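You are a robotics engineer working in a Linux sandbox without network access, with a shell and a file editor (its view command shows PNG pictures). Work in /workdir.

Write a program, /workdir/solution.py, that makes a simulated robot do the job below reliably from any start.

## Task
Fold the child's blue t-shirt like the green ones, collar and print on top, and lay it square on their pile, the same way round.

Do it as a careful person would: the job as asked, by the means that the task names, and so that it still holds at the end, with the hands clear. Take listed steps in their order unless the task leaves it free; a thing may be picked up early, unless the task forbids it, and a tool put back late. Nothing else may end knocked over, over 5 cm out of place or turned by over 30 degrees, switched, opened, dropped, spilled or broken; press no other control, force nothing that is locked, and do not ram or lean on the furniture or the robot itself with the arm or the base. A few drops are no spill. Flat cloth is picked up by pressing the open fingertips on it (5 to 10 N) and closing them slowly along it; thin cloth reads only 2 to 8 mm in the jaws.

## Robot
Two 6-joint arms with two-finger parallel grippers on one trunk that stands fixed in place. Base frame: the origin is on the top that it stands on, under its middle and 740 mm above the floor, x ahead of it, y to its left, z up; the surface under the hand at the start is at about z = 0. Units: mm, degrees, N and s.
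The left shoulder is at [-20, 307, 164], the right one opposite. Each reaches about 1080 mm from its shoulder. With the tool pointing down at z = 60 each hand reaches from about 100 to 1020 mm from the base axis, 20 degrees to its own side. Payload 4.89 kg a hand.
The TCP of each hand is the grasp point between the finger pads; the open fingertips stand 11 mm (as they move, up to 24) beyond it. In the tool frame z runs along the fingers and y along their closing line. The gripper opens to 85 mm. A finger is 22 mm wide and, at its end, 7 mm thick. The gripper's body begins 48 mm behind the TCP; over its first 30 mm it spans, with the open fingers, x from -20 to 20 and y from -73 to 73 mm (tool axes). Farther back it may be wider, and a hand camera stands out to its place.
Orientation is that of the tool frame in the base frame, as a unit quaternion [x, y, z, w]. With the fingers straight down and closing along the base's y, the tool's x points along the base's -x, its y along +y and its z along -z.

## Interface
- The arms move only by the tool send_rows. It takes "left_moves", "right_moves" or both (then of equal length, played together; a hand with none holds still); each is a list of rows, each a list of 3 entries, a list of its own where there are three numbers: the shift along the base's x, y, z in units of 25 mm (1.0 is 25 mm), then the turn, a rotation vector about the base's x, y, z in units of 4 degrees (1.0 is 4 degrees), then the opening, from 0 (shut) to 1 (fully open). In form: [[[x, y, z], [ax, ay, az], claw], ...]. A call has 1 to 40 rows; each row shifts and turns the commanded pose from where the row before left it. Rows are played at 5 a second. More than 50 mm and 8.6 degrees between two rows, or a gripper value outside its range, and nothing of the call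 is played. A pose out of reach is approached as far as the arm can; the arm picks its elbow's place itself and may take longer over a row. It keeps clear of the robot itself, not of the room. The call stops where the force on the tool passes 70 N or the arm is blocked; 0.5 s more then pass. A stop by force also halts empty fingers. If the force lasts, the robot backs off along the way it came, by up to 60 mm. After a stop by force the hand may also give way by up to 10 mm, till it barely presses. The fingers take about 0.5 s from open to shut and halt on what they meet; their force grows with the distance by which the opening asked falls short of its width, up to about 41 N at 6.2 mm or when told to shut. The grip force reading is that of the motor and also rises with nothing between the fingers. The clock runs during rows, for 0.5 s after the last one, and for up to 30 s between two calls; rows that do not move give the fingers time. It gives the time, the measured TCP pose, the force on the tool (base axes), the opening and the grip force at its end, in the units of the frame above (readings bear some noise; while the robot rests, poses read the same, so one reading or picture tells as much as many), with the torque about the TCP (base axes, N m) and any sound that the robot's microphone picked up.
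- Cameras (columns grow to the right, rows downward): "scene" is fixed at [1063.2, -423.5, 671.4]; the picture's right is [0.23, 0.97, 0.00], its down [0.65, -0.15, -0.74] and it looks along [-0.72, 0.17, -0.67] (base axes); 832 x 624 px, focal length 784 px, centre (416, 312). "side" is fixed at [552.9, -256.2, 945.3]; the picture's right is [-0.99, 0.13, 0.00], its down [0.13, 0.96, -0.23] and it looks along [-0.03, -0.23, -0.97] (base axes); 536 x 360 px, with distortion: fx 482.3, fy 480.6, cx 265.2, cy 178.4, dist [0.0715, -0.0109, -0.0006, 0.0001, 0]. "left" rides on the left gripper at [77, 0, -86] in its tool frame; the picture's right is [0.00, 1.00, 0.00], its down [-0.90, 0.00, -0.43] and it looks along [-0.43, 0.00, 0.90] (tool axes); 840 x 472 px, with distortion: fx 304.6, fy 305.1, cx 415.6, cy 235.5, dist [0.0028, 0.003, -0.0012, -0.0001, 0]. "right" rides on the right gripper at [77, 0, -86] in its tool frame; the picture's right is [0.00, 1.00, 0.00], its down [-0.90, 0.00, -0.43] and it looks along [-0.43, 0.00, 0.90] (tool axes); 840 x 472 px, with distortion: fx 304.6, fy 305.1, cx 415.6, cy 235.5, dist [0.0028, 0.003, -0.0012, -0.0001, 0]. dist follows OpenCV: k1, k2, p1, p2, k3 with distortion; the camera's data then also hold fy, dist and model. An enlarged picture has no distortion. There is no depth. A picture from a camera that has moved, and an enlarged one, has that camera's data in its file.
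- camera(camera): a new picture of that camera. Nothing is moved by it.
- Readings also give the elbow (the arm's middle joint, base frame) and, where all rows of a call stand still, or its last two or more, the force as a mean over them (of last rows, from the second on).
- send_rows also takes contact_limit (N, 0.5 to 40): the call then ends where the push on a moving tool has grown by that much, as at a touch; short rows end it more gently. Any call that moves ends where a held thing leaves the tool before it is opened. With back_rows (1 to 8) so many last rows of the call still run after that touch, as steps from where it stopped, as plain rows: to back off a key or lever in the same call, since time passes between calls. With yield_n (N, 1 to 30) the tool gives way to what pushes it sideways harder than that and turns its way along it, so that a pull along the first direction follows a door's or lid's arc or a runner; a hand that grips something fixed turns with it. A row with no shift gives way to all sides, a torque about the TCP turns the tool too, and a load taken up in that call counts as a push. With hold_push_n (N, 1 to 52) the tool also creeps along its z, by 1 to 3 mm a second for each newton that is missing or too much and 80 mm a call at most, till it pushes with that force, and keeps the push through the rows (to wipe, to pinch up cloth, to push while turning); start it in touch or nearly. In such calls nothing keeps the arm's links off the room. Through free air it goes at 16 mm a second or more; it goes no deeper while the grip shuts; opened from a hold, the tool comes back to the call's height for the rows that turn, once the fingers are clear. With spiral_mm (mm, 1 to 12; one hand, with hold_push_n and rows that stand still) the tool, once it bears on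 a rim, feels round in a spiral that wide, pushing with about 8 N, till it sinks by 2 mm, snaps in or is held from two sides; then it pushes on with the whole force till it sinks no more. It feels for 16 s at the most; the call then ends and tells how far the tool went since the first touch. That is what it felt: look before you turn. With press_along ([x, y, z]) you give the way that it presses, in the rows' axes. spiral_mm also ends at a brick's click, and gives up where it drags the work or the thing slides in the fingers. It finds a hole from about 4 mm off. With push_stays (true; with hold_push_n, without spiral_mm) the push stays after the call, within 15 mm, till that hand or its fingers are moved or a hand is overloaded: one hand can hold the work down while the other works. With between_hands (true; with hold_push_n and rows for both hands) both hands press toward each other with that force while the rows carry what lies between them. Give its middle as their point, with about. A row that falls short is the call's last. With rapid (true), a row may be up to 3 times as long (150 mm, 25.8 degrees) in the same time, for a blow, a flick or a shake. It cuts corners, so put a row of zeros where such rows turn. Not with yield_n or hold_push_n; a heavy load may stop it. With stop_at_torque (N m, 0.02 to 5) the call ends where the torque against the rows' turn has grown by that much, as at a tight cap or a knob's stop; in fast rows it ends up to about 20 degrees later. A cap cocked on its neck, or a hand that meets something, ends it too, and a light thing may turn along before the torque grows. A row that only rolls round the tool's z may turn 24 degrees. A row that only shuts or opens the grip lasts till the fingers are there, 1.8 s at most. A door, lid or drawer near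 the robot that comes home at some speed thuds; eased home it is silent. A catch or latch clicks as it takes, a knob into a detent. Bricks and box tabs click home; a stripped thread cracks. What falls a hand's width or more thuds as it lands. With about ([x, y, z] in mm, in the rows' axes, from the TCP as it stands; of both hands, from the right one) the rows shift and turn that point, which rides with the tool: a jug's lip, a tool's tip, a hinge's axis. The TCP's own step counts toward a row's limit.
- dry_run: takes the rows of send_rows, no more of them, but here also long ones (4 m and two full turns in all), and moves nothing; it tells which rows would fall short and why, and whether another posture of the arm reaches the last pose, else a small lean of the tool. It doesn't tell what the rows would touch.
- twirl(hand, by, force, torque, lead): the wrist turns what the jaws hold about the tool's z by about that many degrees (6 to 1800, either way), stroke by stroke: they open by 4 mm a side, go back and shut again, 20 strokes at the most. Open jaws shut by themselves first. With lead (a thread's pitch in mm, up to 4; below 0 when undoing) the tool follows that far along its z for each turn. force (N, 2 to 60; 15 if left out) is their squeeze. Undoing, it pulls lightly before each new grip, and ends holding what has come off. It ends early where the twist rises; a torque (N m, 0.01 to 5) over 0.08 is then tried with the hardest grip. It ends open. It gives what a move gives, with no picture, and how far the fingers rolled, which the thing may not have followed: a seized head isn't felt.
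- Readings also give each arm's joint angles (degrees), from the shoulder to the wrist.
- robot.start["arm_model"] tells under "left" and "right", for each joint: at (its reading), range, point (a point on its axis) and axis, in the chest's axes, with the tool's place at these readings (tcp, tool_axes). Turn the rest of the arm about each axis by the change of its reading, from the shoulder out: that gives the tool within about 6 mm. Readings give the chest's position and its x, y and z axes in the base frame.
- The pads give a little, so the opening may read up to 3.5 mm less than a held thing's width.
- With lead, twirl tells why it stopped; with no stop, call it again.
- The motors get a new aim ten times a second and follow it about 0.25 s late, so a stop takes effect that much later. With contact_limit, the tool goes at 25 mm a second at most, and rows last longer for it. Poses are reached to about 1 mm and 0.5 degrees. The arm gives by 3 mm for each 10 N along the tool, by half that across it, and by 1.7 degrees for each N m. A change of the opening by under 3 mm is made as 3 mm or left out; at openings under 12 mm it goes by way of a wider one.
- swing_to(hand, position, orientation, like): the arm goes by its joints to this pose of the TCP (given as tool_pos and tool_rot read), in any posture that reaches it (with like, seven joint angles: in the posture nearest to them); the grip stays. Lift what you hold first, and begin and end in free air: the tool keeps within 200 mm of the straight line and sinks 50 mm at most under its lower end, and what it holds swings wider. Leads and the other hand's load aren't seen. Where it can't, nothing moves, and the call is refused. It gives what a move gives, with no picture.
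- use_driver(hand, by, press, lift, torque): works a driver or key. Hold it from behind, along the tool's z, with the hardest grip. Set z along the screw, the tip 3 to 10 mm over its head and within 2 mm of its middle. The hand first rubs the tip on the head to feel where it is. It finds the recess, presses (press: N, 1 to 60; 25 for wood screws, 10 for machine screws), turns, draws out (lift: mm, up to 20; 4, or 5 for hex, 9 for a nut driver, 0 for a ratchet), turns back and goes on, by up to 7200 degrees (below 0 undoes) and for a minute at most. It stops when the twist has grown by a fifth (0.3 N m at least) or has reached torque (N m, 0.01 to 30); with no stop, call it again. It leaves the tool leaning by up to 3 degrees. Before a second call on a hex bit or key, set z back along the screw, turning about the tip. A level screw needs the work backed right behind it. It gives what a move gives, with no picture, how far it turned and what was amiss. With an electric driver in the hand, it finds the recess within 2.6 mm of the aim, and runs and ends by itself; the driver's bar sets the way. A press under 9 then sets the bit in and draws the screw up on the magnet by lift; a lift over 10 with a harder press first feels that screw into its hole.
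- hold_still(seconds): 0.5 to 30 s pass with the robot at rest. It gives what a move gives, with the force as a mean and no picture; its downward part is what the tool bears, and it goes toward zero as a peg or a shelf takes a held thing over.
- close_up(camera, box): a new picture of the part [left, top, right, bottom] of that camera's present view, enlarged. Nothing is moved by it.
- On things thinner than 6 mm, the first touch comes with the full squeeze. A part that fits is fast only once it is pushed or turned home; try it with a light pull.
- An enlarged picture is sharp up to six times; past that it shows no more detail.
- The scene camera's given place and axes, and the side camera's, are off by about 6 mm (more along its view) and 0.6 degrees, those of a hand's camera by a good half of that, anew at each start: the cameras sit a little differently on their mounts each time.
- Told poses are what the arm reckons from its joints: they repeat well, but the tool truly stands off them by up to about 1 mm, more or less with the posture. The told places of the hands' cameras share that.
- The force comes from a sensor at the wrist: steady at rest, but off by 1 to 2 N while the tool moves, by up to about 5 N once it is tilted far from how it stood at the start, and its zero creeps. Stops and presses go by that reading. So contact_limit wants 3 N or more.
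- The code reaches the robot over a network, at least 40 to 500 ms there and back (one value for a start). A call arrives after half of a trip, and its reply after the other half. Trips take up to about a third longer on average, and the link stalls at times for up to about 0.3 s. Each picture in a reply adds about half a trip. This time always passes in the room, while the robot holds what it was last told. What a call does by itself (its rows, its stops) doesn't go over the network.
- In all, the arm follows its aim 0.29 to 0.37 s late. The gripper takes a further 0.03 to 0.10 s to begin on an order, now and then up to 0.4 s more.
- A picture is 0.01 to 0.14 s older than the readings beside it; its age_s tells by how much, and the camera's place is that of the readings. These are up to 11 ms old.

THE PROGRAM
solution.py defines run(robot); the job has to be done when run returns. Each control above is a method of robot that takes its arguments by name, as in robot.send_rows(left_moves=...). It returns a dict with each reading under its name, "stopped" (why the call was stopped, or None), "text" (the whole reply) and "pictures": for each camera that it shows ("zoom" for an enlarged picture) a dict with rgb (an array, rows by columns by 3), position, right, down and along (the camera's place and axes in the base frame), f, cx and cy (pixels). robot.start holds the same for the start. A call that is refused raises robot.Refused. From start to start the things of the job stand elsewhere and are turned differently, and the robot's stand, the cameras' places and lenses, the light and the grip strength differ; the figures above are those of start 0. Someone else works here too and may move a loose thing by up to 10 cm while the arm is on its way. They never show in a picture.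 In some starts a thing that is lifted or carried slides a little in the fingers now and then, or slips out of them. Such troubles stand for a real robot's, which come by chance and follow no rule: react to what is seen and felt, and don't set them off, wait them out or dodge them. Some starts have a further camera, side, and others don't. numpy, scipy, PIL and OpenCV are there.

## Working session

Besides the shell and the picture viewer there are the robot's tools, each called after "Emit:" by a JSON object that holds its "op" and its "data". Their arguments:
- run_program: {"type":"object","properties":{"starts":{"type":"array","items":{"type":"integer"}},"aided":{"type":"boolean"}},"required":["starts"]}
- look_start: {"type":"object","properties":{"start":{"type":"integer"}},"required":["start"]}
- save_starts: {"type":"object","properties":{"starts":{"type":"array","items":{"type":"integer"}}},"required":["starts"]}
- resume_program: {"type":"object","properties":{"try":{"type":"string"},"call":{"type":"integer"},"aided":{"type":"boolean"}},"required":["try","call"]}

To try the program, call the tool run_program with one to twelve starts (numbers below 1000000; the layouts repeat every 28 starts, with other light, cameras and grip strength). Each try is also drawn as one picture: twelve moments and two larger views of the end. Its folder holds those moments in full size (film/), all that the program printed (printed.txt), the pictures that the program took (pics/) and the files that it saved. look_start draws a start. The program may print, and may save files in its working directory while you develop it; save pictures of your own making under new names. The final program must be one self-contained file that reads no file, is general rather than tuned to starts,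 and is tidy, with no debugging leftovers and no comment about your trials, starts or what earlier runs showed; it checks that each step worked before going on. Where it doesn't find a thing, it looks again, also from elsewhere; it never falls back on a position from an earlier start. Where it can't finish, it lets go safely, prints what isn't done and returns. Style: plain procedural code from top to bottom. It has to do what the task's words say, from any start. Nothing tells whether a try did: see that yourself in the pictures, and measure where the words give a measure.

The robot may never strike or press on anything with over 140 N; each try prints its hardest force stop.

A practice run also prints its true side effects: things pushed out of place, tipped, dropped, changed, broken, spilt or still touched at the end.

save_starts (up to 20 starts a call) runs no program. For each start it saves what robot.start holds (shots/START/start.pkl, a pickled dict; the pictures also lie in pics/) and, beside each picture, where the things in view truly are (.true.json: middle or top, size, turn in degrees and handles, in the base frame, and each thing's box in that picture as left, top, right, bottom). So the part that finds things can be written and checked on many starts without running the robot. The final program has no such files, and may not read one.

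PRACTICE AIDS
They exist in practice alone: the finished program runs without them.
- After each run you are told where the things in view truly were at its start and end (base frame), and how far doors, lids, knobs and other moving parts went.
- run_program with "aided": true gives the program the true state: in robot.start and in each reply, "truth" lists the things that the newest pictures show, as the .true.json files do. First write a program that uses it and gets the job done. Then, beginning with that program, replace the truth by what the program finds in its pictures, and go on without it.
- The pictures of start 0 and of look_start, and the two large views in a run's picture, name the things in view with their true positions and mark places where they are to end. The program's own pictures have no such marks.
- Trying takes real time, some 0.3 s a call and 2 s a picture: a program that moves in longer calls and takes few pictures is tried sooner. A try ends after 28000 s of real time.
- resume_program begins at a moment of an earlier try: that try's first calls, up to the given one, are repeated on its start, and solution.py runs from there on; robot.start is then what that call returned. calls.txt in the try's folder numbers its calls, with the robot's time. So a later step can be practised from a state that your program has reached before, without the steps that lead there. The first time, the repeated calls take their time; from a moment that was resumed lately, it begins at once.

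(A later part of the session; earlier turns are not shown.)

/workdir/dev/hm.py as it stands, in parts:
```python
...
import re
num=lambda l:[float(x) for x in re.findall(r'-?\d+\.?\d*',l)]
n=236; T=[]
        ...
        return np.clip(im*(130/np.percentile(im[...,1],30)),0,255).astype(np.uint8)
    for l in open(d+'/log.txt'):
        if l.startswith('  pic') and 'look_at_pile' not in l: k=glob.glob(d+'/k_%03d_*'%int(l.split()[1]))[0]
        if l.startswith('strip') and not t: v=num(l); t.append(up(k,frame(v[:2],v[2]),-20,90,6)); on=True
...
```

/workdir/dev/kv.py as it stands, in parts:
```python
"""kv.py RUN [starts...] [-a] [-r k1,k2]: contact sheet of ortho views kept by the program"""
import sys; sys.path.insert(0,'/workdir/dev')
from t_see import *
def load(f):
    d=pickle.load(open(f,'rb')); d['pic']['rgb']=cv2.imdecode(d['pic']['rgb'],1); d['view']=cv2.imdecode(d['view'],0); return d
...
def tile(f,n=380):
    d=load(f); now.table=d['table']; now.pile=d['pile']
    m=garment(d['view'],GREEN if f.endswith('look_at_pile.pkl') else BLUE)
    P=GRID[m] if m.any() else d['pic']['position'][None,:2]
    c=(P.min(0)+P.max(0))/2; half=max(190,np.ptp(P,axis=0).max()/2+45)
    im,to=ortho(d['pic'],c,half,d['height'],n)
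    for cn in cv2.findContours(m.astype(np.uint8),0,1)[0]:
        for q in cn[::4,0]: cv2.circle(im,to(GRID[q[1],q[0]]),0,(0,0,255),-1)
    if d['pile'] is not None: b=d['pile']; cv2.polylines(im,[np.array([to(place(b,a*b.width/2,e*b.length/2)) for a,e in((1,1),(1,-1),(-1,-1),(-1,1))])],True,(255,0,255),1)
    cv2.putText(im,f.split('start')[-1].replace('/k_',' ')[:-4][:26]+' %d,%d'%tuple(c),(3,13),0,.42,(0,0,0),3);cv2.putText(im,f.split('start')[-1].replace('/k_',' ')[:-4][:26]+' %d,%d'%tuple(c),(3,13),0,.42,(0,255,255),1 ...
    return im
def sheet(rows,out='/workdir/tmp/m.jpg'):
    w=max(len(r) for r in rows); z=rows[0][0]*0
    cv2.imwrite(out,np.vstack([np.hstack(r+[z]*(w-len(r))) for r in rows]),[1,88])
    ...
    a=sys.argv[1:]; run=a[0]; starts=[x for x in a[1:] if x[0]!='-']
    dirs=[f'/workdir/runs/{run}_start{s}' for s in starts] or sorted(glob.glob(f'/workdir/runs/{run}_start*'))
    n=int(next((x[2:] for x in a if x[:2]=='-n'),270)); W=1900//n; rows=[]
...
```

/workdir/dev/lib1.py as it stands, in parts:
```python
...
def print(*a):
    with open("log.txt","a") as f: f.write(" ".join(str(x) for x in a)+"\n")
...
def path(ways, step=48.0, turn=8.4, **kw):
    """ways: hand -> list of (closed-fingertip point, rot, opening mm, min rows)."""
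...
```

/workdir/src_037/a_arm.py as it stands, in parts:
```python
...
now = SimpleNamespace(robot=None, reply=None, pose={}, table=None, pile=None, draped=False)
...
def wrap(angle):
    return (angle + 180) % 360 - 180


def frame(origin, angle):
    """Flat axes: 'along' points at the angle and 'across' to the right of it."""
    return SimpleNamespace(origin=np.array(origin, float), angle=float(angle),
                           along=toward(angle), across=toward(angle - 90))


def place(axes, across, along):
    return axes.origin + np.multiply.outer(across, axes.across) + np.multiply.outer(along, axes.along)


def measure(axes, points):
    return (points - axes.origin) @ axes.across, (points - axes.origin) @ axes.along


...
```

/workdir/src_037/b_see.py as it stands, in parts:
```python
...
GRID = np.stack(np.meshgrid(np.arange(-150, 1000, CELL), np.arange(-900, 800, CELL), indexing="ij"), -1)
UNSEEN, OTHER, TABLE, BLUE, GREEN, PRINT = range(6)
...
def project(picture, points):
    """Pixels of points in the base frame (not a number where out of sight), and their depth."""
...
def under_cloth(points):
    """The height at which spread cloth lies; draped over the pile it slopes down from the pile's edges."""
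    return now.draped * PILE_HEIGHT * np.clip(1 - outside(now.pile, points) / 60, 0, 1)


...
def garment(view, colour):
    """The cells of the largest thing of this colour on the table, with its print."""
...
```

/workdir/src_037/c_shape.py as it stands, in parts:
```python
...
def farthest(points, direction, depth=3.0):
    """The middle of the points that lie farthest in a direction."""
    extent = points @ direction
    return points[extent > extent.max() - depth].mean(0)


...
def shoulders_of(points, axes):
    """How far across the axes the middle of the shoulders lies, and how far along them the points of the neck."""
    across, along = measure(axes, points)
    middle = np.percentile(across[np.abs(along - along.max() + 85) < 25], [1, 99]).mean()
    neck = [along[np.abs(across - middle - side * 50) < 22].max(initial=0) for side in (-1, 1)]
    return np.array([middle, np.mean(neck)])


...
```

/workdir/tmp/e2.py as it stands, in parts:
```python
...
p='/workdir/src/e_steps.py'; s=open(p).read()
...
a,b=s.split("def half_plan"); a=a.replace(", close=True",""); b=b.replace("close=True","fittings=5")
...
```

View /workdir/tmp/m.jpg

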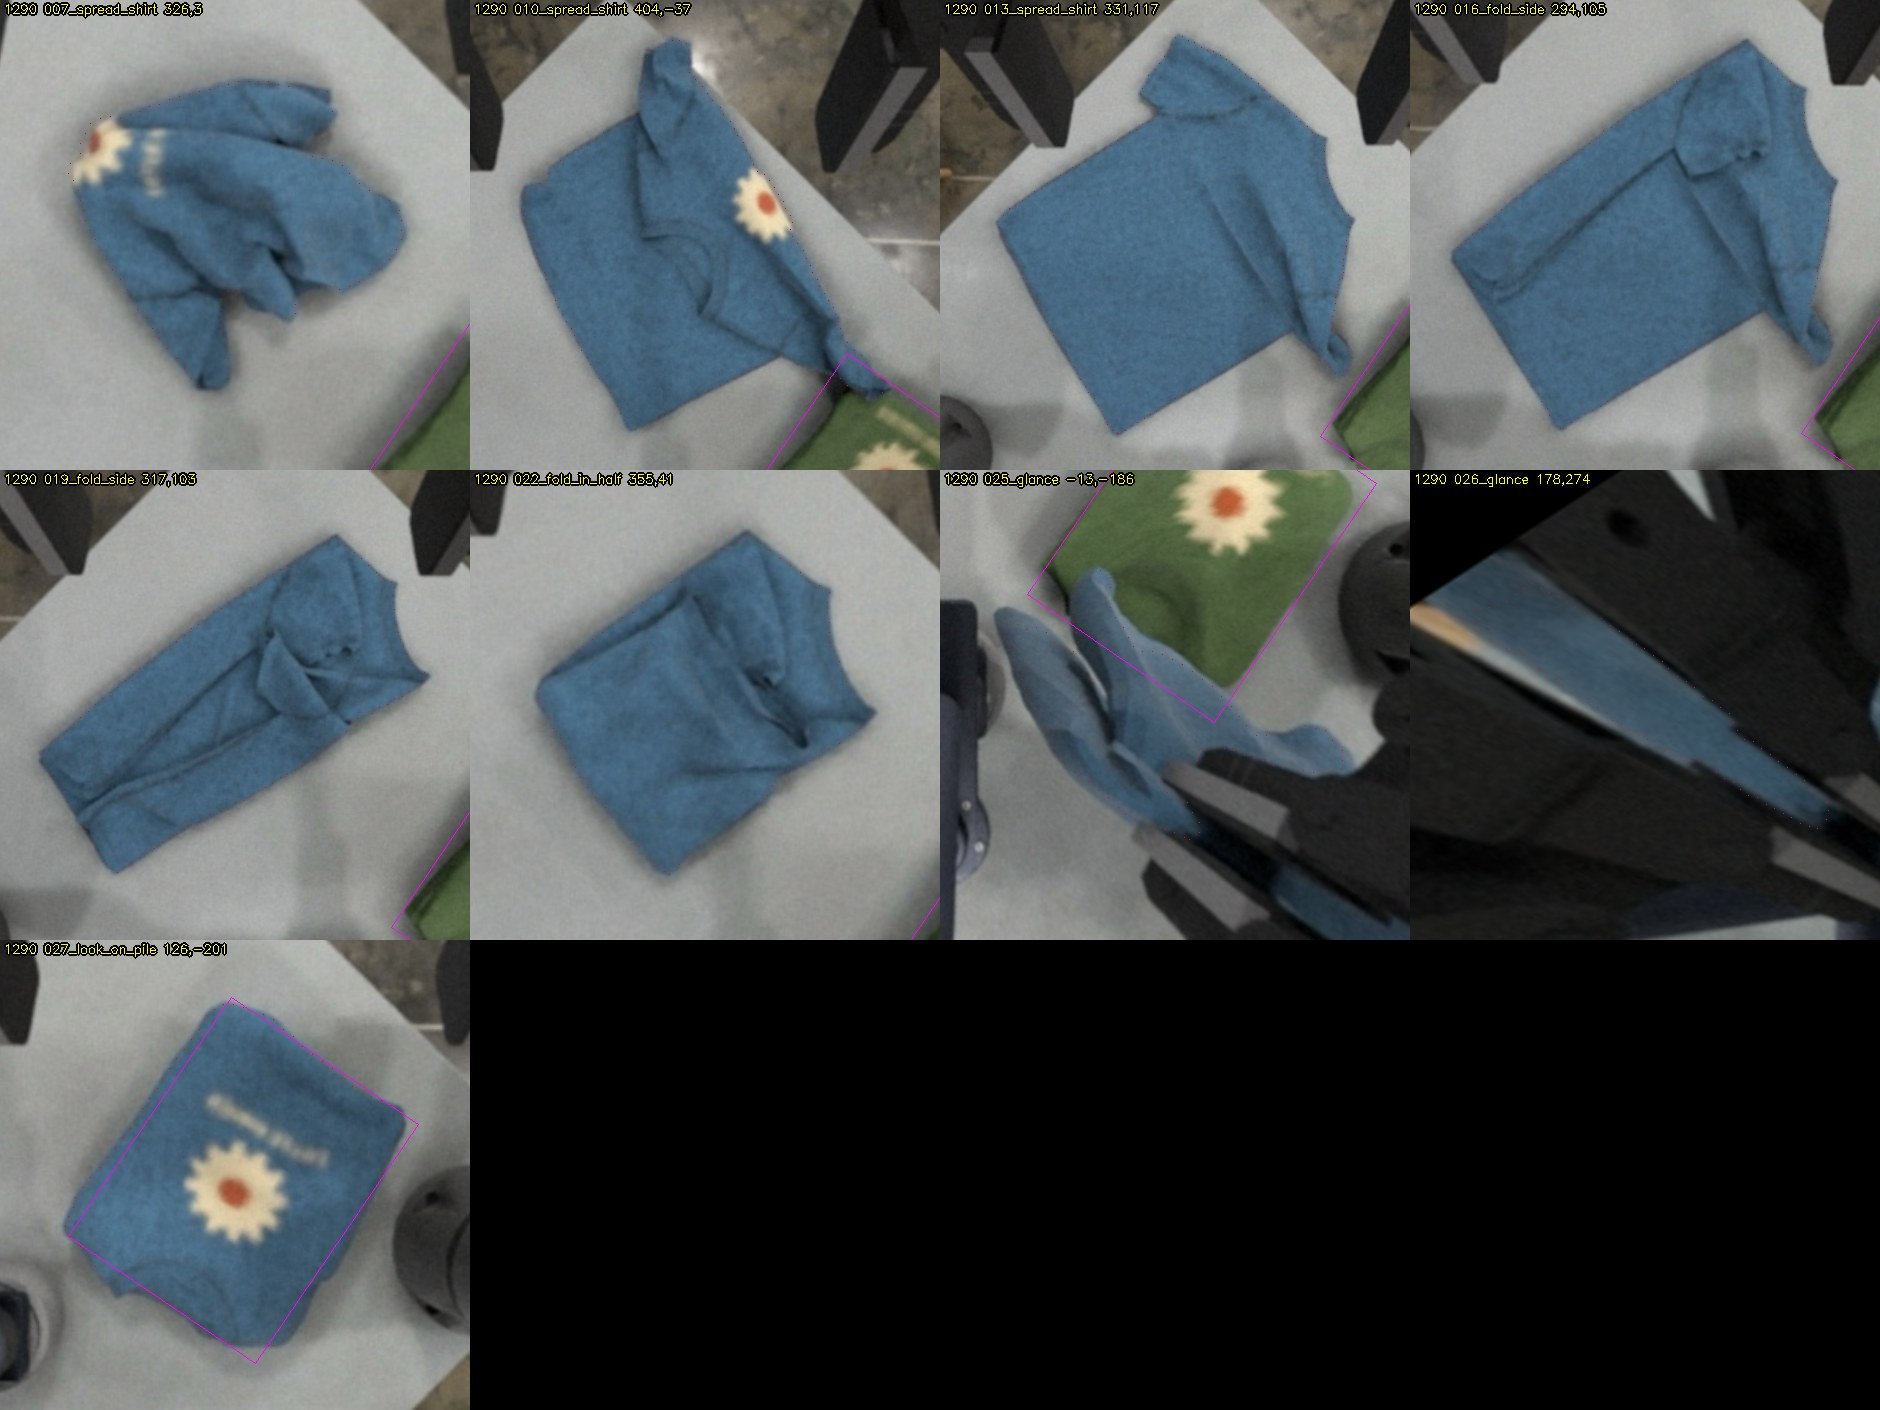

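```bash
cd /workdir; cat > dev/fl.py <<'E'
"""fl.py RUNs: measures of flatness, and the spread shirts"""
import sys; sys.path.insert(0,'/workdir/dev')
from kv import *
import re
num=lambda l:[float(x) for x in re.findall(r'-?\d+\.?\d*',l)]
R=[]; n=236
for run in sys.argv[1:]:
  for d in sorted(glob.glob(f'/workdir/runs/{run}_start*')):
    s=int(d.split('start')[-1]); L=open(d+'/log.txt').read().split('\n'); k=None
    st=next((num(l)[3] for l in L if l.startswith('strip')),0); last=max([i for i,l in enumerate(L) if l.startswith('spread')],default=0)
    for i,l in enumerate(L):
        if l.startswith('  pic') and 'look_at_pile' not in l: k=glob.glob(d+'/k_%03d_*'%int(l.split()[1]))[0]
        if l.startswith('hem'): hem=num(l)
        if l.startswith('spread'):
            v=num(l); K=load(k); p=K['pic']; now.pile=K['pile']; now.table=K['table']; now.draped=K['draped']; ax=frame(v[:2],v[2])
            u=np.linspace(-260,260,n); G=place(ax,*np.meshgrid(u,215-u))
            q=np.nan_to_num(project(p,np.dstack([G,5+under_cloth(G)]))[0],nan=-9).astype(np.float32)
            im=cv2.remap(p['rgb'][...,::-1].copy(),q[...,0],q[...,1],cv2.INTER_AREA); im=np.clip(im*(130/np.percentile(im[...,1],30)),0,255).astype(np.uint8)
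            P=GRID[garment(K['view'],BLUE)]; a,b=measure(ax,P); sh=shoulders_of(P,ax)
            up=b>b.max()-45; tips=[farthest(P[(np.abs(a-sd*50)<45)],ax.along,2) for sd in(-1,1)]; ta,tb=measure(ax,np.array(tips))
            txt='%s %d L%-2d %s %s len %d sh %d %d hemw %d hem-body %4.1f area %d neck at %4.0f %4.0f d %4.0f strip %d'%(run,s,s%28,'D' if now.draped else '-','ok ' if i==last else 'NO ',v[3],v[4],v[5],hem[3],wrap(hem[2]-v[2]),v[8]/1000,*ta,tb[1]-tb[0],st)
            cv2.putText(im,'%d %s %d'%(s,'' if i==last else 'NO',v[3]),(3,232),0,.5,(0,0,255),2); R.append((now.draped,v[3],txt,im))
R.sort(key=lambda r:r[:2])
for r in R: print(r[2])
T=[r[3] for r in R]; sheet([T[i:i+8] for i in range(0,len(T),8)])
E
export OMP_NUM_THREADS=1 OPENBLAS_NUM_THREADS=1; python dev/fl.py 033 034 035 037
```

```text
033 1150 L2  - NO  len 390 sh 377 353 hemw 304 hem-body -5.0 area 122 neck at  -10    7 d    6 strip 421
034 1234 L2  - NO  len 397 sh 385 357 hemw 311 hem-body -3.0 area 125 neck at   -9   10 d    5 strip 437
033 1162 L14 - NO  len 402 sh 386 374 hemw 302 hem-body -3.0 area 130 neck at  -20    6 d  -14 strip 436
037 1290 L2  - ok  len 403 sh 385 377 hemw 305 hem-body -5.0 area 132 neck at   -9    7 d  -10 strip 407
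035 1277 L17 - ok  len 411 sh 379 381 hemw 309 hem-body -2.0 area 138 neck at  -41   53 d   -2 strip 431
033 1190 L14 - ok  len 416 sh 384 391 hemw 296 hem-body  0.0 area 138 neck at  -43   58 d    0 strip 418
033 1150 L2  - ok  len 417 sh 386 393 hemw 304 hem-body -3.0 area 132 neck at  -47   48 d    1 strip 421
035 1273 L13 - ok  len 417 sh 388 389 hemw 301 hem-body -3.0 area 140 neck at  -54   46 d   -1 strip 430
034 1174 L26 - ok  len 418 sh 387 388 hemw 305 hem-body -3.2 area 138 neck at  -52   48 d   -0 strip 426
035 1264 L4  - ok  len 418 sh 387 392 hemw 295 hem-body  0.1 area 136 neck at  -49   51 d   -1 strip 425
033 1176 L0  - ok  len 419 sh 387 392 hemw 314 hem-body  1.0 area 142 neck at  -48   47 d   -1 strip 433
037 1317 L1  - ok  len 419 sh 388 389 hemw 309 hem-body -1.9 area 139 neck at  -50   51 d   -0 strip 436
035 1276 L16 - ok  len 420 sh 388 392 hemw 308 hem-body -1.0 area 141 neck at  -47   51 d    2 strip 429
033 1148 L0  - ok  len 421 sh 389 394 hemw 308 hem-body -1.0 area 141 neck at  -45   55 d   -1 strip 435
035 1270 L10 - ok  len 421 sh 391 394 hemw 303 hem-body -2.2 area 140 neck at  -48   50 d    1 strip 423
037 1291 L3  - ok  len 421 sh 388 393 hemw 313 hem-body  0.9 area 140 neck at  -49   54 d    2 strip 434
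033 1155 L7  - ok  len 422 sh 389 395 hemw 298 hem-body  0.0 area 140 neck at  -51   52 d   -1 strip 431
034 1204 L0  - ok  len 422 sh 388 397 hemw 315 hem-body  1.0 area 145 neck at  -47   52 d    0 strip 431
037 1302 L14 - ok  len 422 sh 387 393 hemw 303 hem-body  1.0 area 140 neck at  -48   48 d    3 strip 430
033 1183 L7  - ok  len 423 sh 391 393 hemw 310 hem-body -1.0 area 141 neck at  -47   54 d   -4 strip 427
035 1261 L1  - ok  len 423 sh 394 395 hemw 309 hem-body -2.2 area 141 neck at  -50   52 d   -1 strip 437
035 1268 L8  - ok  len 423 sh 392 397 hemw 307 hem-body  0.7 area 140 neck at  -47   57 d   -0 strip 431
033 1218 L14 - ok  len 424 sh 391 394 hemw 309 hem-body -1.0 area 141 neck at  -48   55 d   -1 strip 432
034 1234 L2  - ok  len 424 sh 392 396 hemw 309 hem-body  0.0 area 137 neck at  -43   58 d   -2 strip 437
037 1288 L0  - ok  len 424 sh 393 398 hemw 310 hem-body  2.0 area 142 neck at  -53   52 d    2 strip 437
037 1312 L24 - ok  len 425 sh 394 399 hemw 306 hem-body -1.9 area 142 neck at  -50   52 d   -3 strip 433
034 1206 L2  - ok  len 426 sh 392 401 hemw 306 hem-body  0.0 area 142 neck at  -44   55 d   -1 strip 435
034 1246 L14 - ok  len 426 sh 394 400 hemw 308 hem-body  3.0 area 142 neck at  -53   46 d    2 strip 426
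035 1274 L14 - ok  len 427 sh 394 399 hemw 301 hem-body -2.0 area 139 neck at  -50   53 d   -2 strip 427
037 1299 L11 - ok  len 428 sh 394 401 hemw 305 hem-body  2.4 area 141 neck at  -51   50 d    1 strip 429
033 1162 L14 - ok  len 429 sh 396 403 hemw 299 hem-body  0.0 area 136 neck at  -48   46 d    0 strip 436
033 1178 L2  - ok  len 431 sh 395 404 hemw 312 hem-body  0.0 area 144 neck at  -37   50 d    5 strip 444
037 1307 L19 - ok  len 432 sh 402 405 hemw 316 hem-body  2.1 area 144 neck at  -52   52 d    1 strip 437
037 1289 L1  - ok  len 433 sh 401 409 hemw 318 hem-body -1.0 area 149 neck at  -51   50 d    3 strip 437
033 1169 L21 D ok  len 406 sh 385 387 hemw 296 hem-body  0.8 area 124 neck at  -50   27 d   -7 strip 415
034 1170 L22 D ok  len 406 sh 385 393 hemw 303 hem-body -4.4 area 132 neck at  -30   77 d  -13 strip 420
034 1225 L21 D ok  len 407 sh 388 393 hemw 294 hem-body  0.5 area 123 neck at  -49   13 d  -12 strip 414
034 1197 L21 D ok  len 416 sh 391 406 hemw 301 hem-body -0.5 area 127 neck at  -46   32 d   -8 strip 420
037 1293 L5  D ok  len 416 sh 384 381 hemw 306 hem-body -1.6 area 128 neck at  -49   51 d    2 strip 421
033 1160 L12 D ok  len 423 sh 392 393 hemw 304 hem-body  1.1 area 128 neck at  -51   40 d    1 strip 423
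034 1175 L27 D ok  len 423 sh 391 386 hemw 301 hem-body -0.9 area 129 neck at  -46   55 d    1 strip 429
035 1280 L20 D ok  len 424 sh 395 397 hemw 309 hem-body -0.2 area 133 neck at  -49   55 d   -3 strip 427
037 1311 L23 D ok  len 424 sh 397 392 hemw 310 hem-body -2.2 area 132 neck at  -45   55 d   -6 strip 438
034 1163 L15 D ok  len 425 sh 394 388 hemw 302 hem-body  0.4 area 124 neck at  -53   34 d   -8 strip 422
035 1265 L5  D ok  len 425 sh 393 401 hemw 312 hem-body -2.8 area 132 neck at  -51   50 d    3 strip 435
035 1278 L18 D ok  len 427 sh 397 395 hemw 306 hem-body -2.9 area 137 neck at  -54   53 d   -6 strip 434
035 1269 L9  D ok  len 428 sh 387 393 hemw 307 hem-body  0.6 area 131 neck at  -52   52 d    1 strip 442
034 1188 L12 D ok  len 430 sh 394 401 hemw 310 hem-body  0.2 area 130 neck at  -46   38 d   -3 strip 435
034 1182 L6  D ok  len 431 sh 380 392 hemw 302 hem-body -2.1 area 132 neck at  -50   56 d   -3 strip 433
037 1313 L25 D ok  len 434 sh 404 408 hemw 307 hem-body -2.5 area 138 neck at  -53   52 d   -3 strip 442
033 1154 L6  D ok  len 446 sh 390 396 hemw 318 hem-body  0.4 area 135 neck at  -48   55 d   -5 strip 443/workdir/dev/fl.py:18: RuntimeWarning: divide by zero encountered in scalar divide
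  im=cv2.remap(p['rgb'][...,::-1].copy(),q[...,0],q[...,1],cv2.INTER_AREA); im=np.clip(im*(130/np.percentile(im[...,1],30)),0,255).astype(np.uint8)
/workdir/dev/fl.py:18: RuntimeWarning: invalid value encountered in multiply
  im=cv2.remap(p['rgb'][...,::-1].copy(),q[...,0],q[...,1],cv2.INTER_AREA); im=np.clip(im*(130/np.percentile(im[...,1],30)),0,255).astype(np.uint8)
/workdir/dev/fl.py:18: RuntimeWarning: invalid value encountered in cast
  im=cv2.remap(p['rgb'][...,::-1].copy(),q[...,0],q[...,1],cv2.INTER_AREA); im=np.clip(im*(130/np.percentile(im[...,1],30)),0,255).astype(np.uint8)
```

View /workdir/tmp/m.jpg

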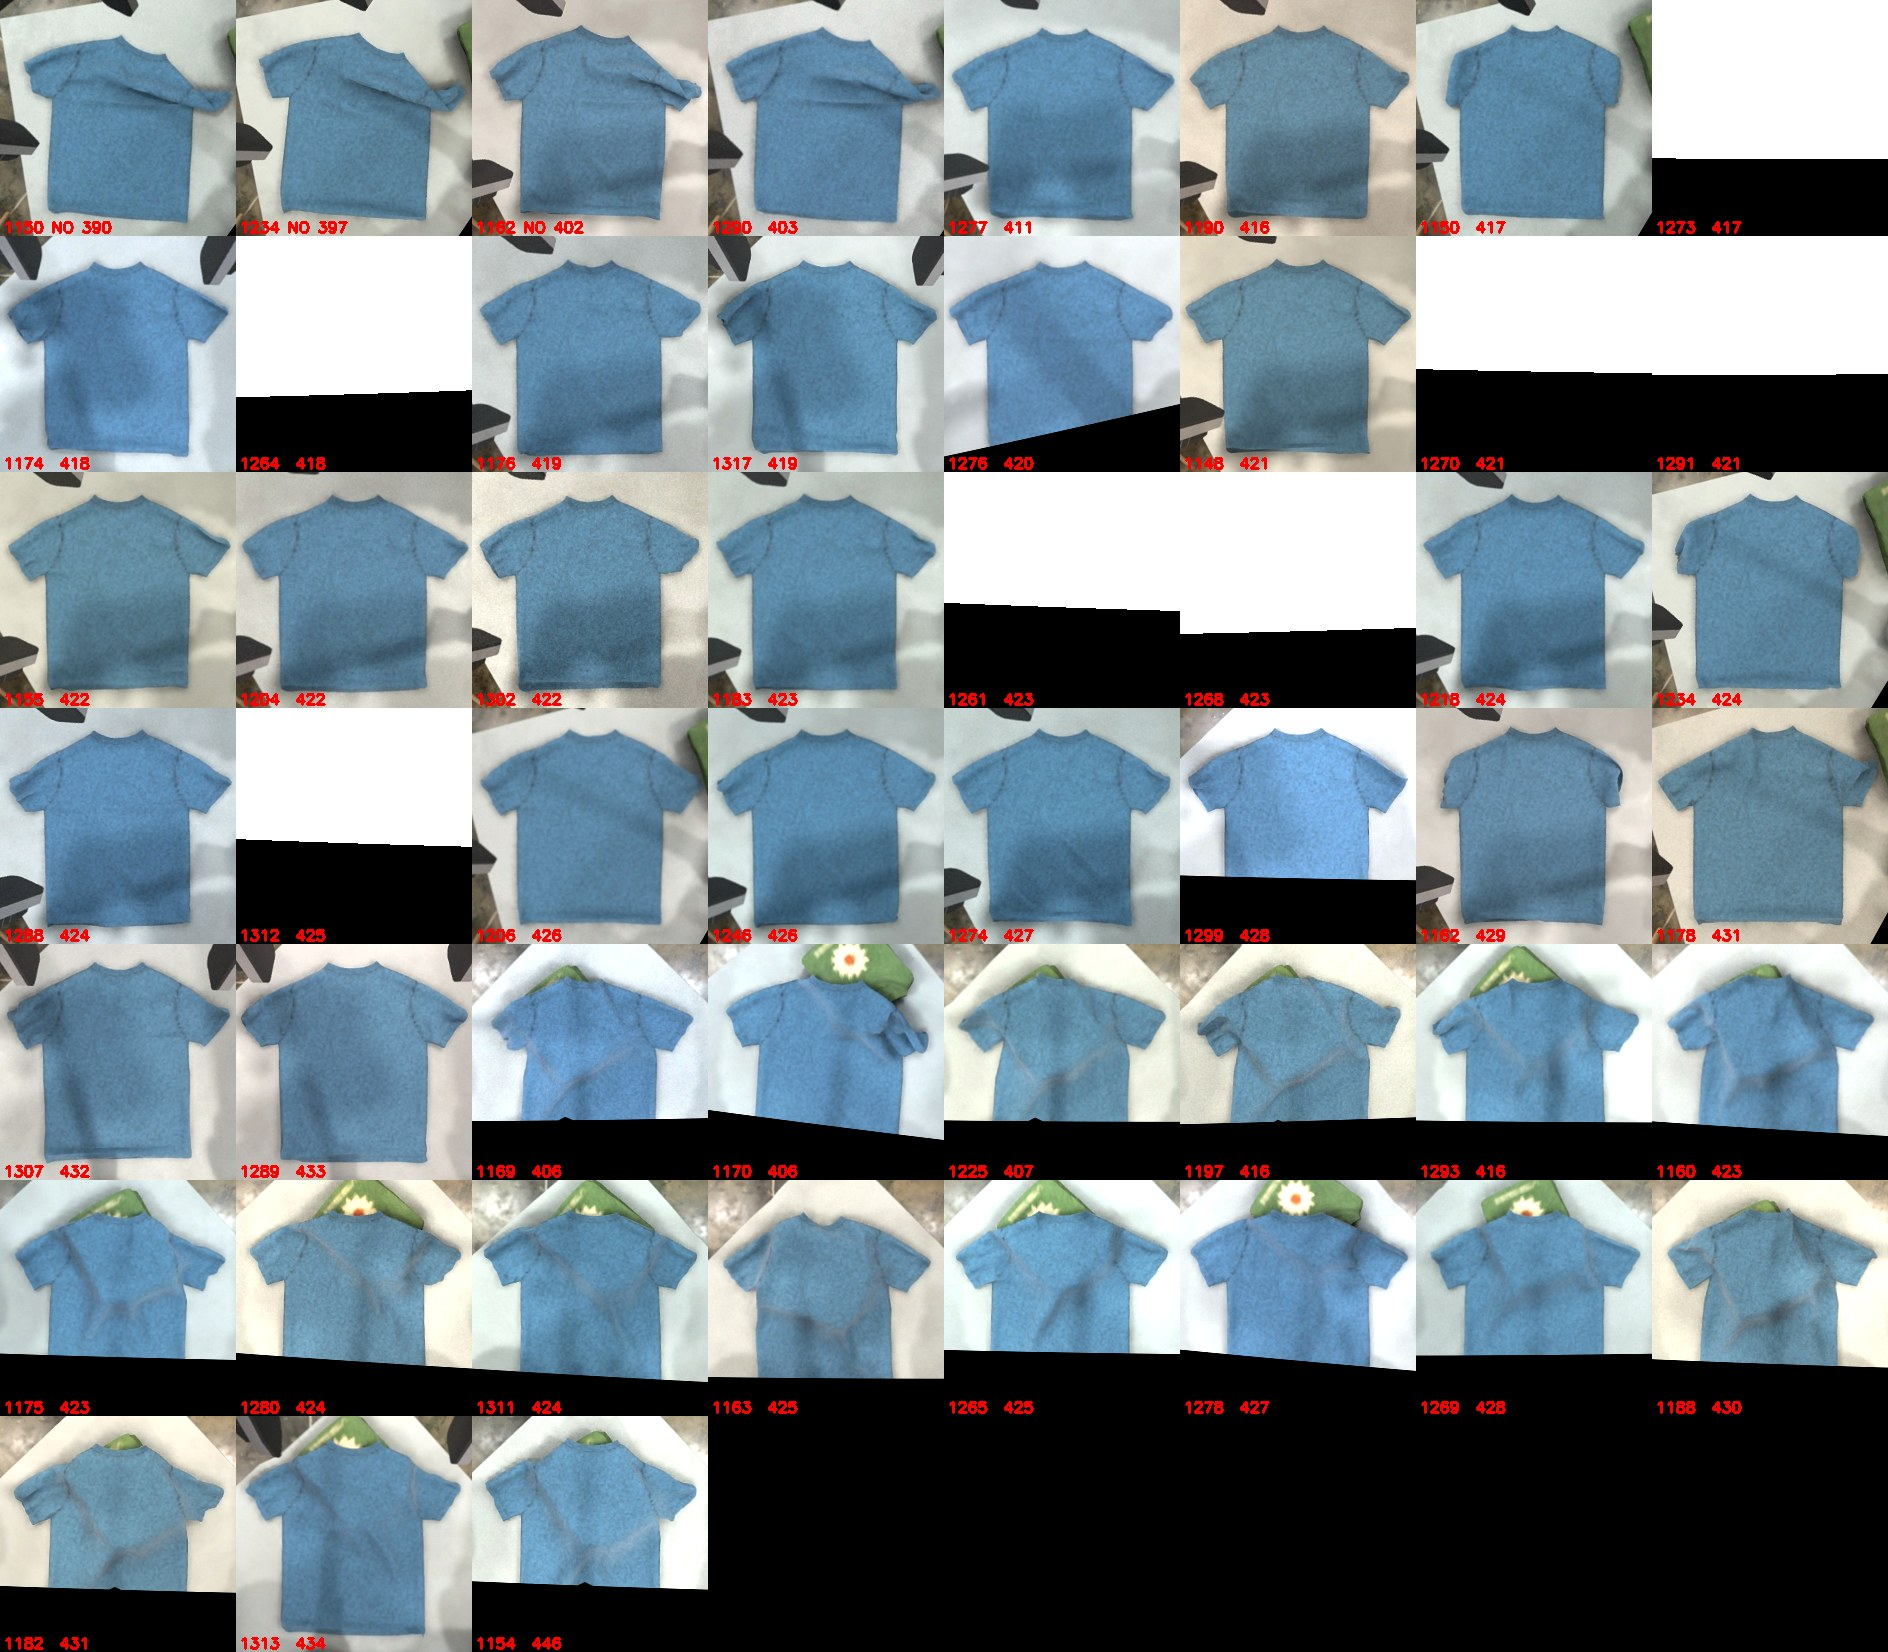

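```bash
cd /workdir; wc -l src/*.py; cat src/a_arm.py
```

```text
  336 src/a_arm.py
  231 src/b_see.py
  138 src/c_shape.py
  210 src/d_hold.py
  418 src/e_steps.py
   32 src/z_dev.py
 1365 total
"""Fold the blue t-shirt and lay it square on the pile of green ones.

The shirt is opened out by its sleeves and drawn flat, face down, by its hem. Its
sides are folded in, its hem is laid on its shoulders, and it is then lifted by
the fold and laid on the pile face up. Every step is followed by a look at the result.

Lengths are in mm and angles in degrees. A pose of a hand is the array
[x, y, z, yaw, lean x, lean y, opening]: x, y, z is where its shut fingertips are,
and the lean is how far the fingers point away from straight down, and whither.
"""
import itertools
import re
from types import SimpleNamespace

import cv2
import numpy as np
from scipy import ndimage
from scipy.spatial.transform import Rotation

HANDS = ("left", "right")
SIDE = {"left": 1, "right": -1}
SHOULDER = np.array([60.0, 420.0, 164.0])
MAST = (np.array([[0, 0, 0], [-10, 0, 60.0]]), np.array([[0, 0, 60], [-120, 0, 1000.0]]),
        np.array([45.0, 20.0]))
FEET = (((0, 0), 45), ((60, 420), 78), ((60, -420), 78))
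FINGERTIP = 24.0
OPEN = 85.0
TRAVEL_HEIGHT = 140.0

now = SimpleNamespace(robot=None, reply=None, pose={}, table=None, pile=None, draped=False)


class Unfinished(Exception):
    """The job cannot be carried further; the text says what is not done."""


# ---------------------------------------------------------------- plane geometry

def unit(vector):
    return vector / (np.linalg.norm(vector, axis=-1, keepdims=True) + 1e-9)


def toward(angle):
    return np.stack([np.cos(np.radians(angle)), np.sin(np.radians(angle))], -1)


def angle_of(vector):
    return np.degrees(np.arctan2(vector[..., 1], vector[..., 0]))


def wrap(angle):
    return (angle + 180) % 360 - 180


def frame(origin, angle):
    """Flat axes: 'along' points at the angle and 'across' to the right of it."""
    return SimpleNamespace(origin=np.array(origin, float), angle=float(angle),
                           along=toward(angle), across=toward(angle - 90))


def place(axes, across, along):
    return axes.origin + np.multiply.outer(across, axes.across) + np.multiply.outer(along, axes.along)


def measure(axes, points):
    return (points - axes.origin) @ axes.across, (points - axes.origin) @ axes.along


def outside(box, points):
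    """How far the points lie outside a rectangle (below zero inside it)."""
    across, along = measure(box, points)
    return np.maximum(np.abs(across) - box.width / 2, np.abs(along) - box.length / 2)


def from_feet(points):
    """How far the points lie from the nearest foot of the robot."""
    return np.min([np.linalg.norm(points - foot, axis=-1) - radius for foot, radius in FEET], 0)


# ---------------------------------------------------------------- model of the arms

def rotation(poses):
    lean = np.stack([poses[:, 5], -poses[:, 4], np.zeros(len(poses))], -1)
    return (Rotation.from_rotvec(lean, degrees=True)
            * Rotation.from_euler("z", poses[:, 3:4], degrees=True) * Rotation.from_quat([0, 1, 0, 0]))


def arm_shape(hand, poses):
    """The links as capsules (starts, ends, radii), the slack to the joints' ends, and the wrist's roll."""
    mirror = np.array([1, SIDE[hand], 1])
    up = np.array([0, 0, 1.0])
    x, y, z = np.moveaxis(rotation(poses).as_matrix(), 2, 0) * mirror
    tip = poses[:, :3] * mirror
    wrist = tip - 266 * z
    radius = np.linalg.norm((wrist - SHOULDER)[:, :2], axis=1)
    heading = angle_of(wrist - SHOULDER) + np.degrees(np.arcsin(134 / np.maximum(radius, 134)))
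    ahead = np.pad(toward(heading), ((0, 0), (0, 1)))
    inward = np.cross(ahead, up)
    link = unit(np.cross(inward, z))
    forearm = wrist - 100 * link - 134 * inward
    out, rise = ((forearm - SHOULDER) * ahead).sum(1), forearm[:, 2] - SHOULDER[2]
    span = np.hypot(out, rise)
    slope = np.arctan2(rise, out) + np.arccos(np.clip((425 ** 2 + span ** 2 - 392 ** 2) / (850 * span), -1, 1))
    root = np.broadcast_to(SHOULDER, tip.shape)
    elbow = root + 425 * (ahead * np.cos(slope)[:, None] + up * np.sin(slope)[:, None])
    nominal = SIDE[hand] * poses[:, 3] - heading
    roll = np.degrees(np.arctan2((np.cross(link, x) * z).sum(1), -(link * x).sum(1)))
    roll = nominal + wrap(roll - nominal)
    slack = np.min([803 - span, span - 130, radius - 160, 2 * (171 - np.abs(roll))], 0)
    jaws = poses[:, 6:7] / 2
    links = [(root - 164 * up, root + 20 * up, 65),
             (root + 38 * inward, root + 158 * inward, 60),
             (root + 138 * inward, elbow + 138 * inward, 50),
             (elbow + 27 * inward, elbow + 147 * inward, 55),
             (elbow + 7 * inward, forearm + 7 * inward, 38),
             (forearm - 13 * inward, forearm + 127 * inward, 40),
             (wrist - 120 * link, wrist, 40),
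             (wrist - 20 * z, tip - 124 * z, 42),
             (tip - 89 * z - (jaws + 18) * y, tip - 89 * z + (jaws + 18) * y, 20),
             (tip - 19 * z - jaws * y, tip - 19 * z + jaws * y, 13),
             (tip - 116 * z + 80 * x, tip - 134 * z + 60 * x, 22)]
    starts, ends, radii = zip(*links)
    return (np.stack(starts, 1) * mirror, np.stack(ends, 1) * mirror, np.array(radii, float)), slack, roll


def base_of(hand):
    return SHOULDER[:2] * [1, SIDE[hand]]


def shoulder_end(hand, pose):
    """The place over which the arm's shoulder, low above the table, juts out from its base."""
    (_, ends, _), _, _ = arm_shape(hand, pose[None])
    return ends[0, 1, :2]


def part(capsules, which):
    return capsules[0][..., which, :], capsules[1][..., which, :], capsules[2][which]


def gap(one, other):
    """The least distance between two sets of capsules, pose by pose."""
    u = (one[1] - one[0])[..., :, None, :]
    v = (other[1] - other[0])[..., None, :, :]
    w = one[0][..., :, None, :] - other[0][..., None, :, :]
    uu, uv, vv, uw, vw = [(a * b).sum(-1) + 1e-6 for a, b in ((u, u), (u, v), (v, v), (u, w), (v, w))]
    s = np.clip((uv * vw - vv * uw) / (uu * vv - uv * uv + 1e-6), 0, 1)
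    t = np.clip((uv * s + vw) / vv, 0, 1)
    s = np.clip((uv * t - uw) / uu, 0, 1)
    apart = np.linalg.norm(w + u * s[..., None] - v * t[..., None], axis=-1)
    return (apart - one[2][:, None] - other[2]).min((-1, -2))


def padded(links):
    """The links with the margins that the robot keeps round them."""
    return links[0], links[1], links[2] + np.where(np.arange(len(links[2])) < 3, 26, 8)


def arm_room(hand, poses):
    """How much room an arm has at each pose, to its joints' ends, to itself and to the mast."""
    links, slack, _ = arm_shape(hand, poses)
    return np.min([slack, gap(part(padded(links), slice(5, None)), part(padded(links), slice(3))),
                   gap(part(links, slice(2, None)), MAST) - 15], 0)


def rooms(poses):
    """The room between the arms and that of each arm, pose by pose."""
    between = gap(*[padded(arm_shape(hand, poses[hand])[0]) for hand in HANDS])
    return np.array([between, *[arm_room(hand, poses[hand]) for hand in HANDS]])


def eased(hand, poses, first_toward=None, cloth=None):
    """The poses with the least and steadiest added lean that gives the arm room, and the amounts added.

    The first pose may be held to lean only toward a given angle, or away from it.
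    The arm's shoulder is kept off the cloth, where that is given as capsules for each pose.
    """
    angles = np.arange(0, 360, 30) + (first_toward or 0)
    leans = np.vstack([[0, 0]] + [amount * toward(angles) for amount in range(4, 53, 4)])
    added = np.linalg.norm(leans, axis=1)
    tries = np.array(poses, float)[:, None] + np.pad(leans, ((0, 0), (4, 1)))
    room = arm_room(hand, tries.reshape(-1, 7))
    if cloth:
        cloth = np.repeat(cloth[0], len(leans), 0), np.repeat(cloth[1], len(leans), 0), cloth[2]
        room = np.minimum(room, gap(part(arm_shape(hand, tries.reshape(-1, 7))[0], slice(3)), cloth))
    cost = 0.3 * added - np.minimum(room, 14).reshape(len(tries), -1)
    if first_toward is not None:
        cost[0, np.abs(leans @ toward(first_toward + 90)) > 1] = np.inf
    jumps = 0.02 * ((leans[:, None] - leans) ** 2).sum(-1)
    for step in range(1, len(tries)):
        cost[step] += (cost[step - 1] + jumps).min(1)
    picks = [np.argmin(cost[-1])]
    for earlier in cost[-2::-1]:
        picks.insert(0, np.argmin(earlier + jumps[picks[0]]))
    return tries[np.arange(len(tries)), picks], added[picks]


# ---------------------------------------------------------------- moving

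def finger_reach(opening):
    """How far the fingertips stand beyond the TCP at this opening."""
    return FINGERTIP - 57 + np.sqrt(57 ** 2 - max(opening / 2 - 6, 0) ** 2)


def read_pose(hand, opening):
    """The commanded pose, from the reading and from what the arm has given to the force."""
    turn = Rotation.from_quat(now.reply[hand + "_tool_rot"])
    force = np.array(now.reply[hand + "_ft_force"])
    give = force * [0.2, 0.2, 0.3] if np.linalg.norm(force) > 3 else 0
    fingers = turn.apply([0, 0, 1.0])
    lean = unit(fingers[:2]) * np.degrees(np.arccos(np.clip(-fingers[2], -1, 1)))
    upright = Rotation.from_rotvec([-lean[1], lean[0], 0], degrees=True) * turn
    pose = np.r_[now.reply[hand + "_tool_pos"] - np.asarray(give) + FINGERTIP * fingers,
                 angle_of(upright.apply([-1.0, 0, 0])), lean, opening]
    pose[3] -= 360 * SIDE[hand] * np.round(arm_shape(hand, pose[None])[2][0] / 360)
    return pose


def sample(ways, pace=45.0):
    """Rows' poses along ways of equally many waypoints, both hands keeping step."""
    rows = {hand: [way[0]] for hand, way in ways.items()}
    for leg in range(1, len(next(iter(ways.values())))):
        steps = np.array([way[leg] - way[leg - 1] for way in ways.values()])
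        count = int(np.ceil(max(np.linalg.norm(steps[:, :3], axis=1).max() / pace,
                                np.linalg.norm(steps[:, 3:6], axis=1).max() / 7.8, 1)))
        for hand, way in ways.items():
            rows[hand].extend(np.linspace(way[leg - 1], way[leg], count + 1)[1:])
    return {hand: np.array(poses) for hand, poses in rows.items()}


def rows_for(ways):
    """The rows that take the hands from where they are through these poses."""
    rows = {}
    for hand, poses in ways.items():
        poses = np.vstack([now.pose[hand], poses])
        turns = rotation(poses)
        shifts = np.diff(poses[:, :3] - turns.apply([0, 0, FINGERTIP]), axis=0) / 25
        twists = (turns[1:] * turns[:-1].inv()).as_rotvec(degrees=True) / 4
        rows[hand + "_moves"] = [[shift.tolist(), twist.tolist(), float(np.clip(opening / OPEN, 0, 1))]
                                 for shift, twist, opening in zip(shifts, twists, poses[1:, 6])]
    return rows


def in_reach(ways):
    """Whether the robot itself finds these waypoints in reach, going on from where the hands are."""
    poses = sample(ways, 20)
    picks = np.linspace(0, len(next(iter(poses.values()))) - 1, 40).astype(int)
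    text = now.robot.dry_run(**rows_for({hand: poses[hand][picks] for hand in ways}))["text"]
    note("dry", text[:300])  #D
    return "fall short" not in text


def holds(hand):
    return now.pose[hand][6] == 0 and now.reply[hand + "_width"] > 0.8


def move(ways, pace=45.0, **options):
    """Move the hands through these waypoints. Tells whether they got there with what they held."""
    held = [hand for hand in ways if holds(hand) and ways[hand][-1][6] == 0]
    ahead = sample({hand: [now.pose[hand], *way] for hand, way in ways.items()}, pace)
    ahead = {hand: poses[1:] for hand, poses in ahead.items()}
    for _ in range(12):
        now.reply = now.robot.send_rows(**rows_for({hand: poses[:40] for hand, poses in ahead.items()}), **options)
        stopped, arrived = now.reply["stopped"], True
        for hand, poses in ahead.items():
            aim = poses[:40][-1]
            reached = read_pose(hand, aim[6])
            short = np.linalg.norm(reached[:3] - aim[:3]) > 12
            now.pose[hand] = reached if stopped or short or "hold_push_n" in options else aim
            arrived &= not short or "hold_push_n" in options
        if not all(holds(hand) for hand in held):
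            return False
        if stopped and "left the tool" in stopped:
            row = re.search(r"row (\d+)", stopped)
            done = int(row.group(1)) if row else 1
            ahead = {hand: [now.pose[hand], *poses[min(done, len(poses) - 1):]] for hand, poses in ahead.items()}
            ahead = {hand: poses[1:] for hand, poses in sample(ahead, pace + 1).items()}
        elif stopped or not arrived:
            return False
        else:
            ahead = {hand: poses[40:] for hand, poses in ahead.items()}
            if not len(next(iter(ahead.values()))):
                return True
    return False


def changed(pose, shift=(0, 0, 0), opening=None):
    return np.r_[pose[:3] + shift, pose[3:6], pose[6] if opening is None else opening]


def swing(hand, start, goal, count):
    """Waypoints from pose to pose that go round the arm's own base, above the things on the table."""
    base = base_of(hand)
    ends = np.array([start, goal])
    ends[:, 2] = np.maximum(ends[:, 2], TRAVEL_HEIGHT)
    ends[:, :2] = [[np.linalg.norm(end - base), angle_of(end - base)] for end in ends[:, :2]]
    way = np.linspace(ends[0], ends[1], count)
    way[:, :2] = base + way[:, :1] * toward(way[:, 1])
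    return [start, *way, goal]


def parked(hand):
    """Where an idle hand waits: ahead of its base, or so far aside that its shoulder is clear of the pile."""
    for bearing, reach, height in ((8 * SIDE[hand], 345, 300), (100 * SIDE[hand], 470, 420)):
        pose = np.r_[base_of(hand) + reach * toward(bearing), height, bearing, 0, 0, OPEN]
        if now.pile is None or outside(now.pile, shoulder_end(hand, pose)) > 90:
            break
    return pose


def travel(goals):
    """Bring the empty hands to these poses by a way that has room; a hand with no goal is parked."""
    park = {hand: parked(hand) for hand in HANDS}
    goals = {**park, **goals}
    left, right = [{hand: goals[hand]} for hand in HANDS]
    park_left, park_right = [{hand: park[hand]} for hand in HANDS]
    routes = ([goals], [left, right], [right, left], [park_left, right, left], [park_right, left, right],
              [park, goals], [park_left, park_right, goals], [park_right, park_left, goals])
    for _ in range(3):
        best = None
        for number, route in enumerate(routes):
            ways = {hand: [now.pose[hand]] for hand in HANDS}
            for leg in route:
                count = 2 + int(max(np.linalg.norm(leg[hand][:3] - ways[hand][-1][:3]) for hand in leg) / 130)
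                for hand, way in ways.items():
                    way += swing(hand, way[-1], leg[hand], count)[1:] if hand in leg else [way[-1]] * (count + 1)
            score = min(rooms(sample(ways)).min(), 20) - 0.5 * number
            if best is None or score > best[0]:
                best = score, ways
        moving = [i for i in range(1, len(best[1]["left"]))
                  if any(np.abs(way[i] - way[i - 1]).max() > 0.5 for way in best[1].values())]
        if not moving or move({hand: [way[i] for i in moving] for hand, way in best[1].items()}):
            return True
        move({hand: [changed(now.pose[hand], (0, 25 * SIDE[hand], 25))] for hand in HANDS})
    return False
```

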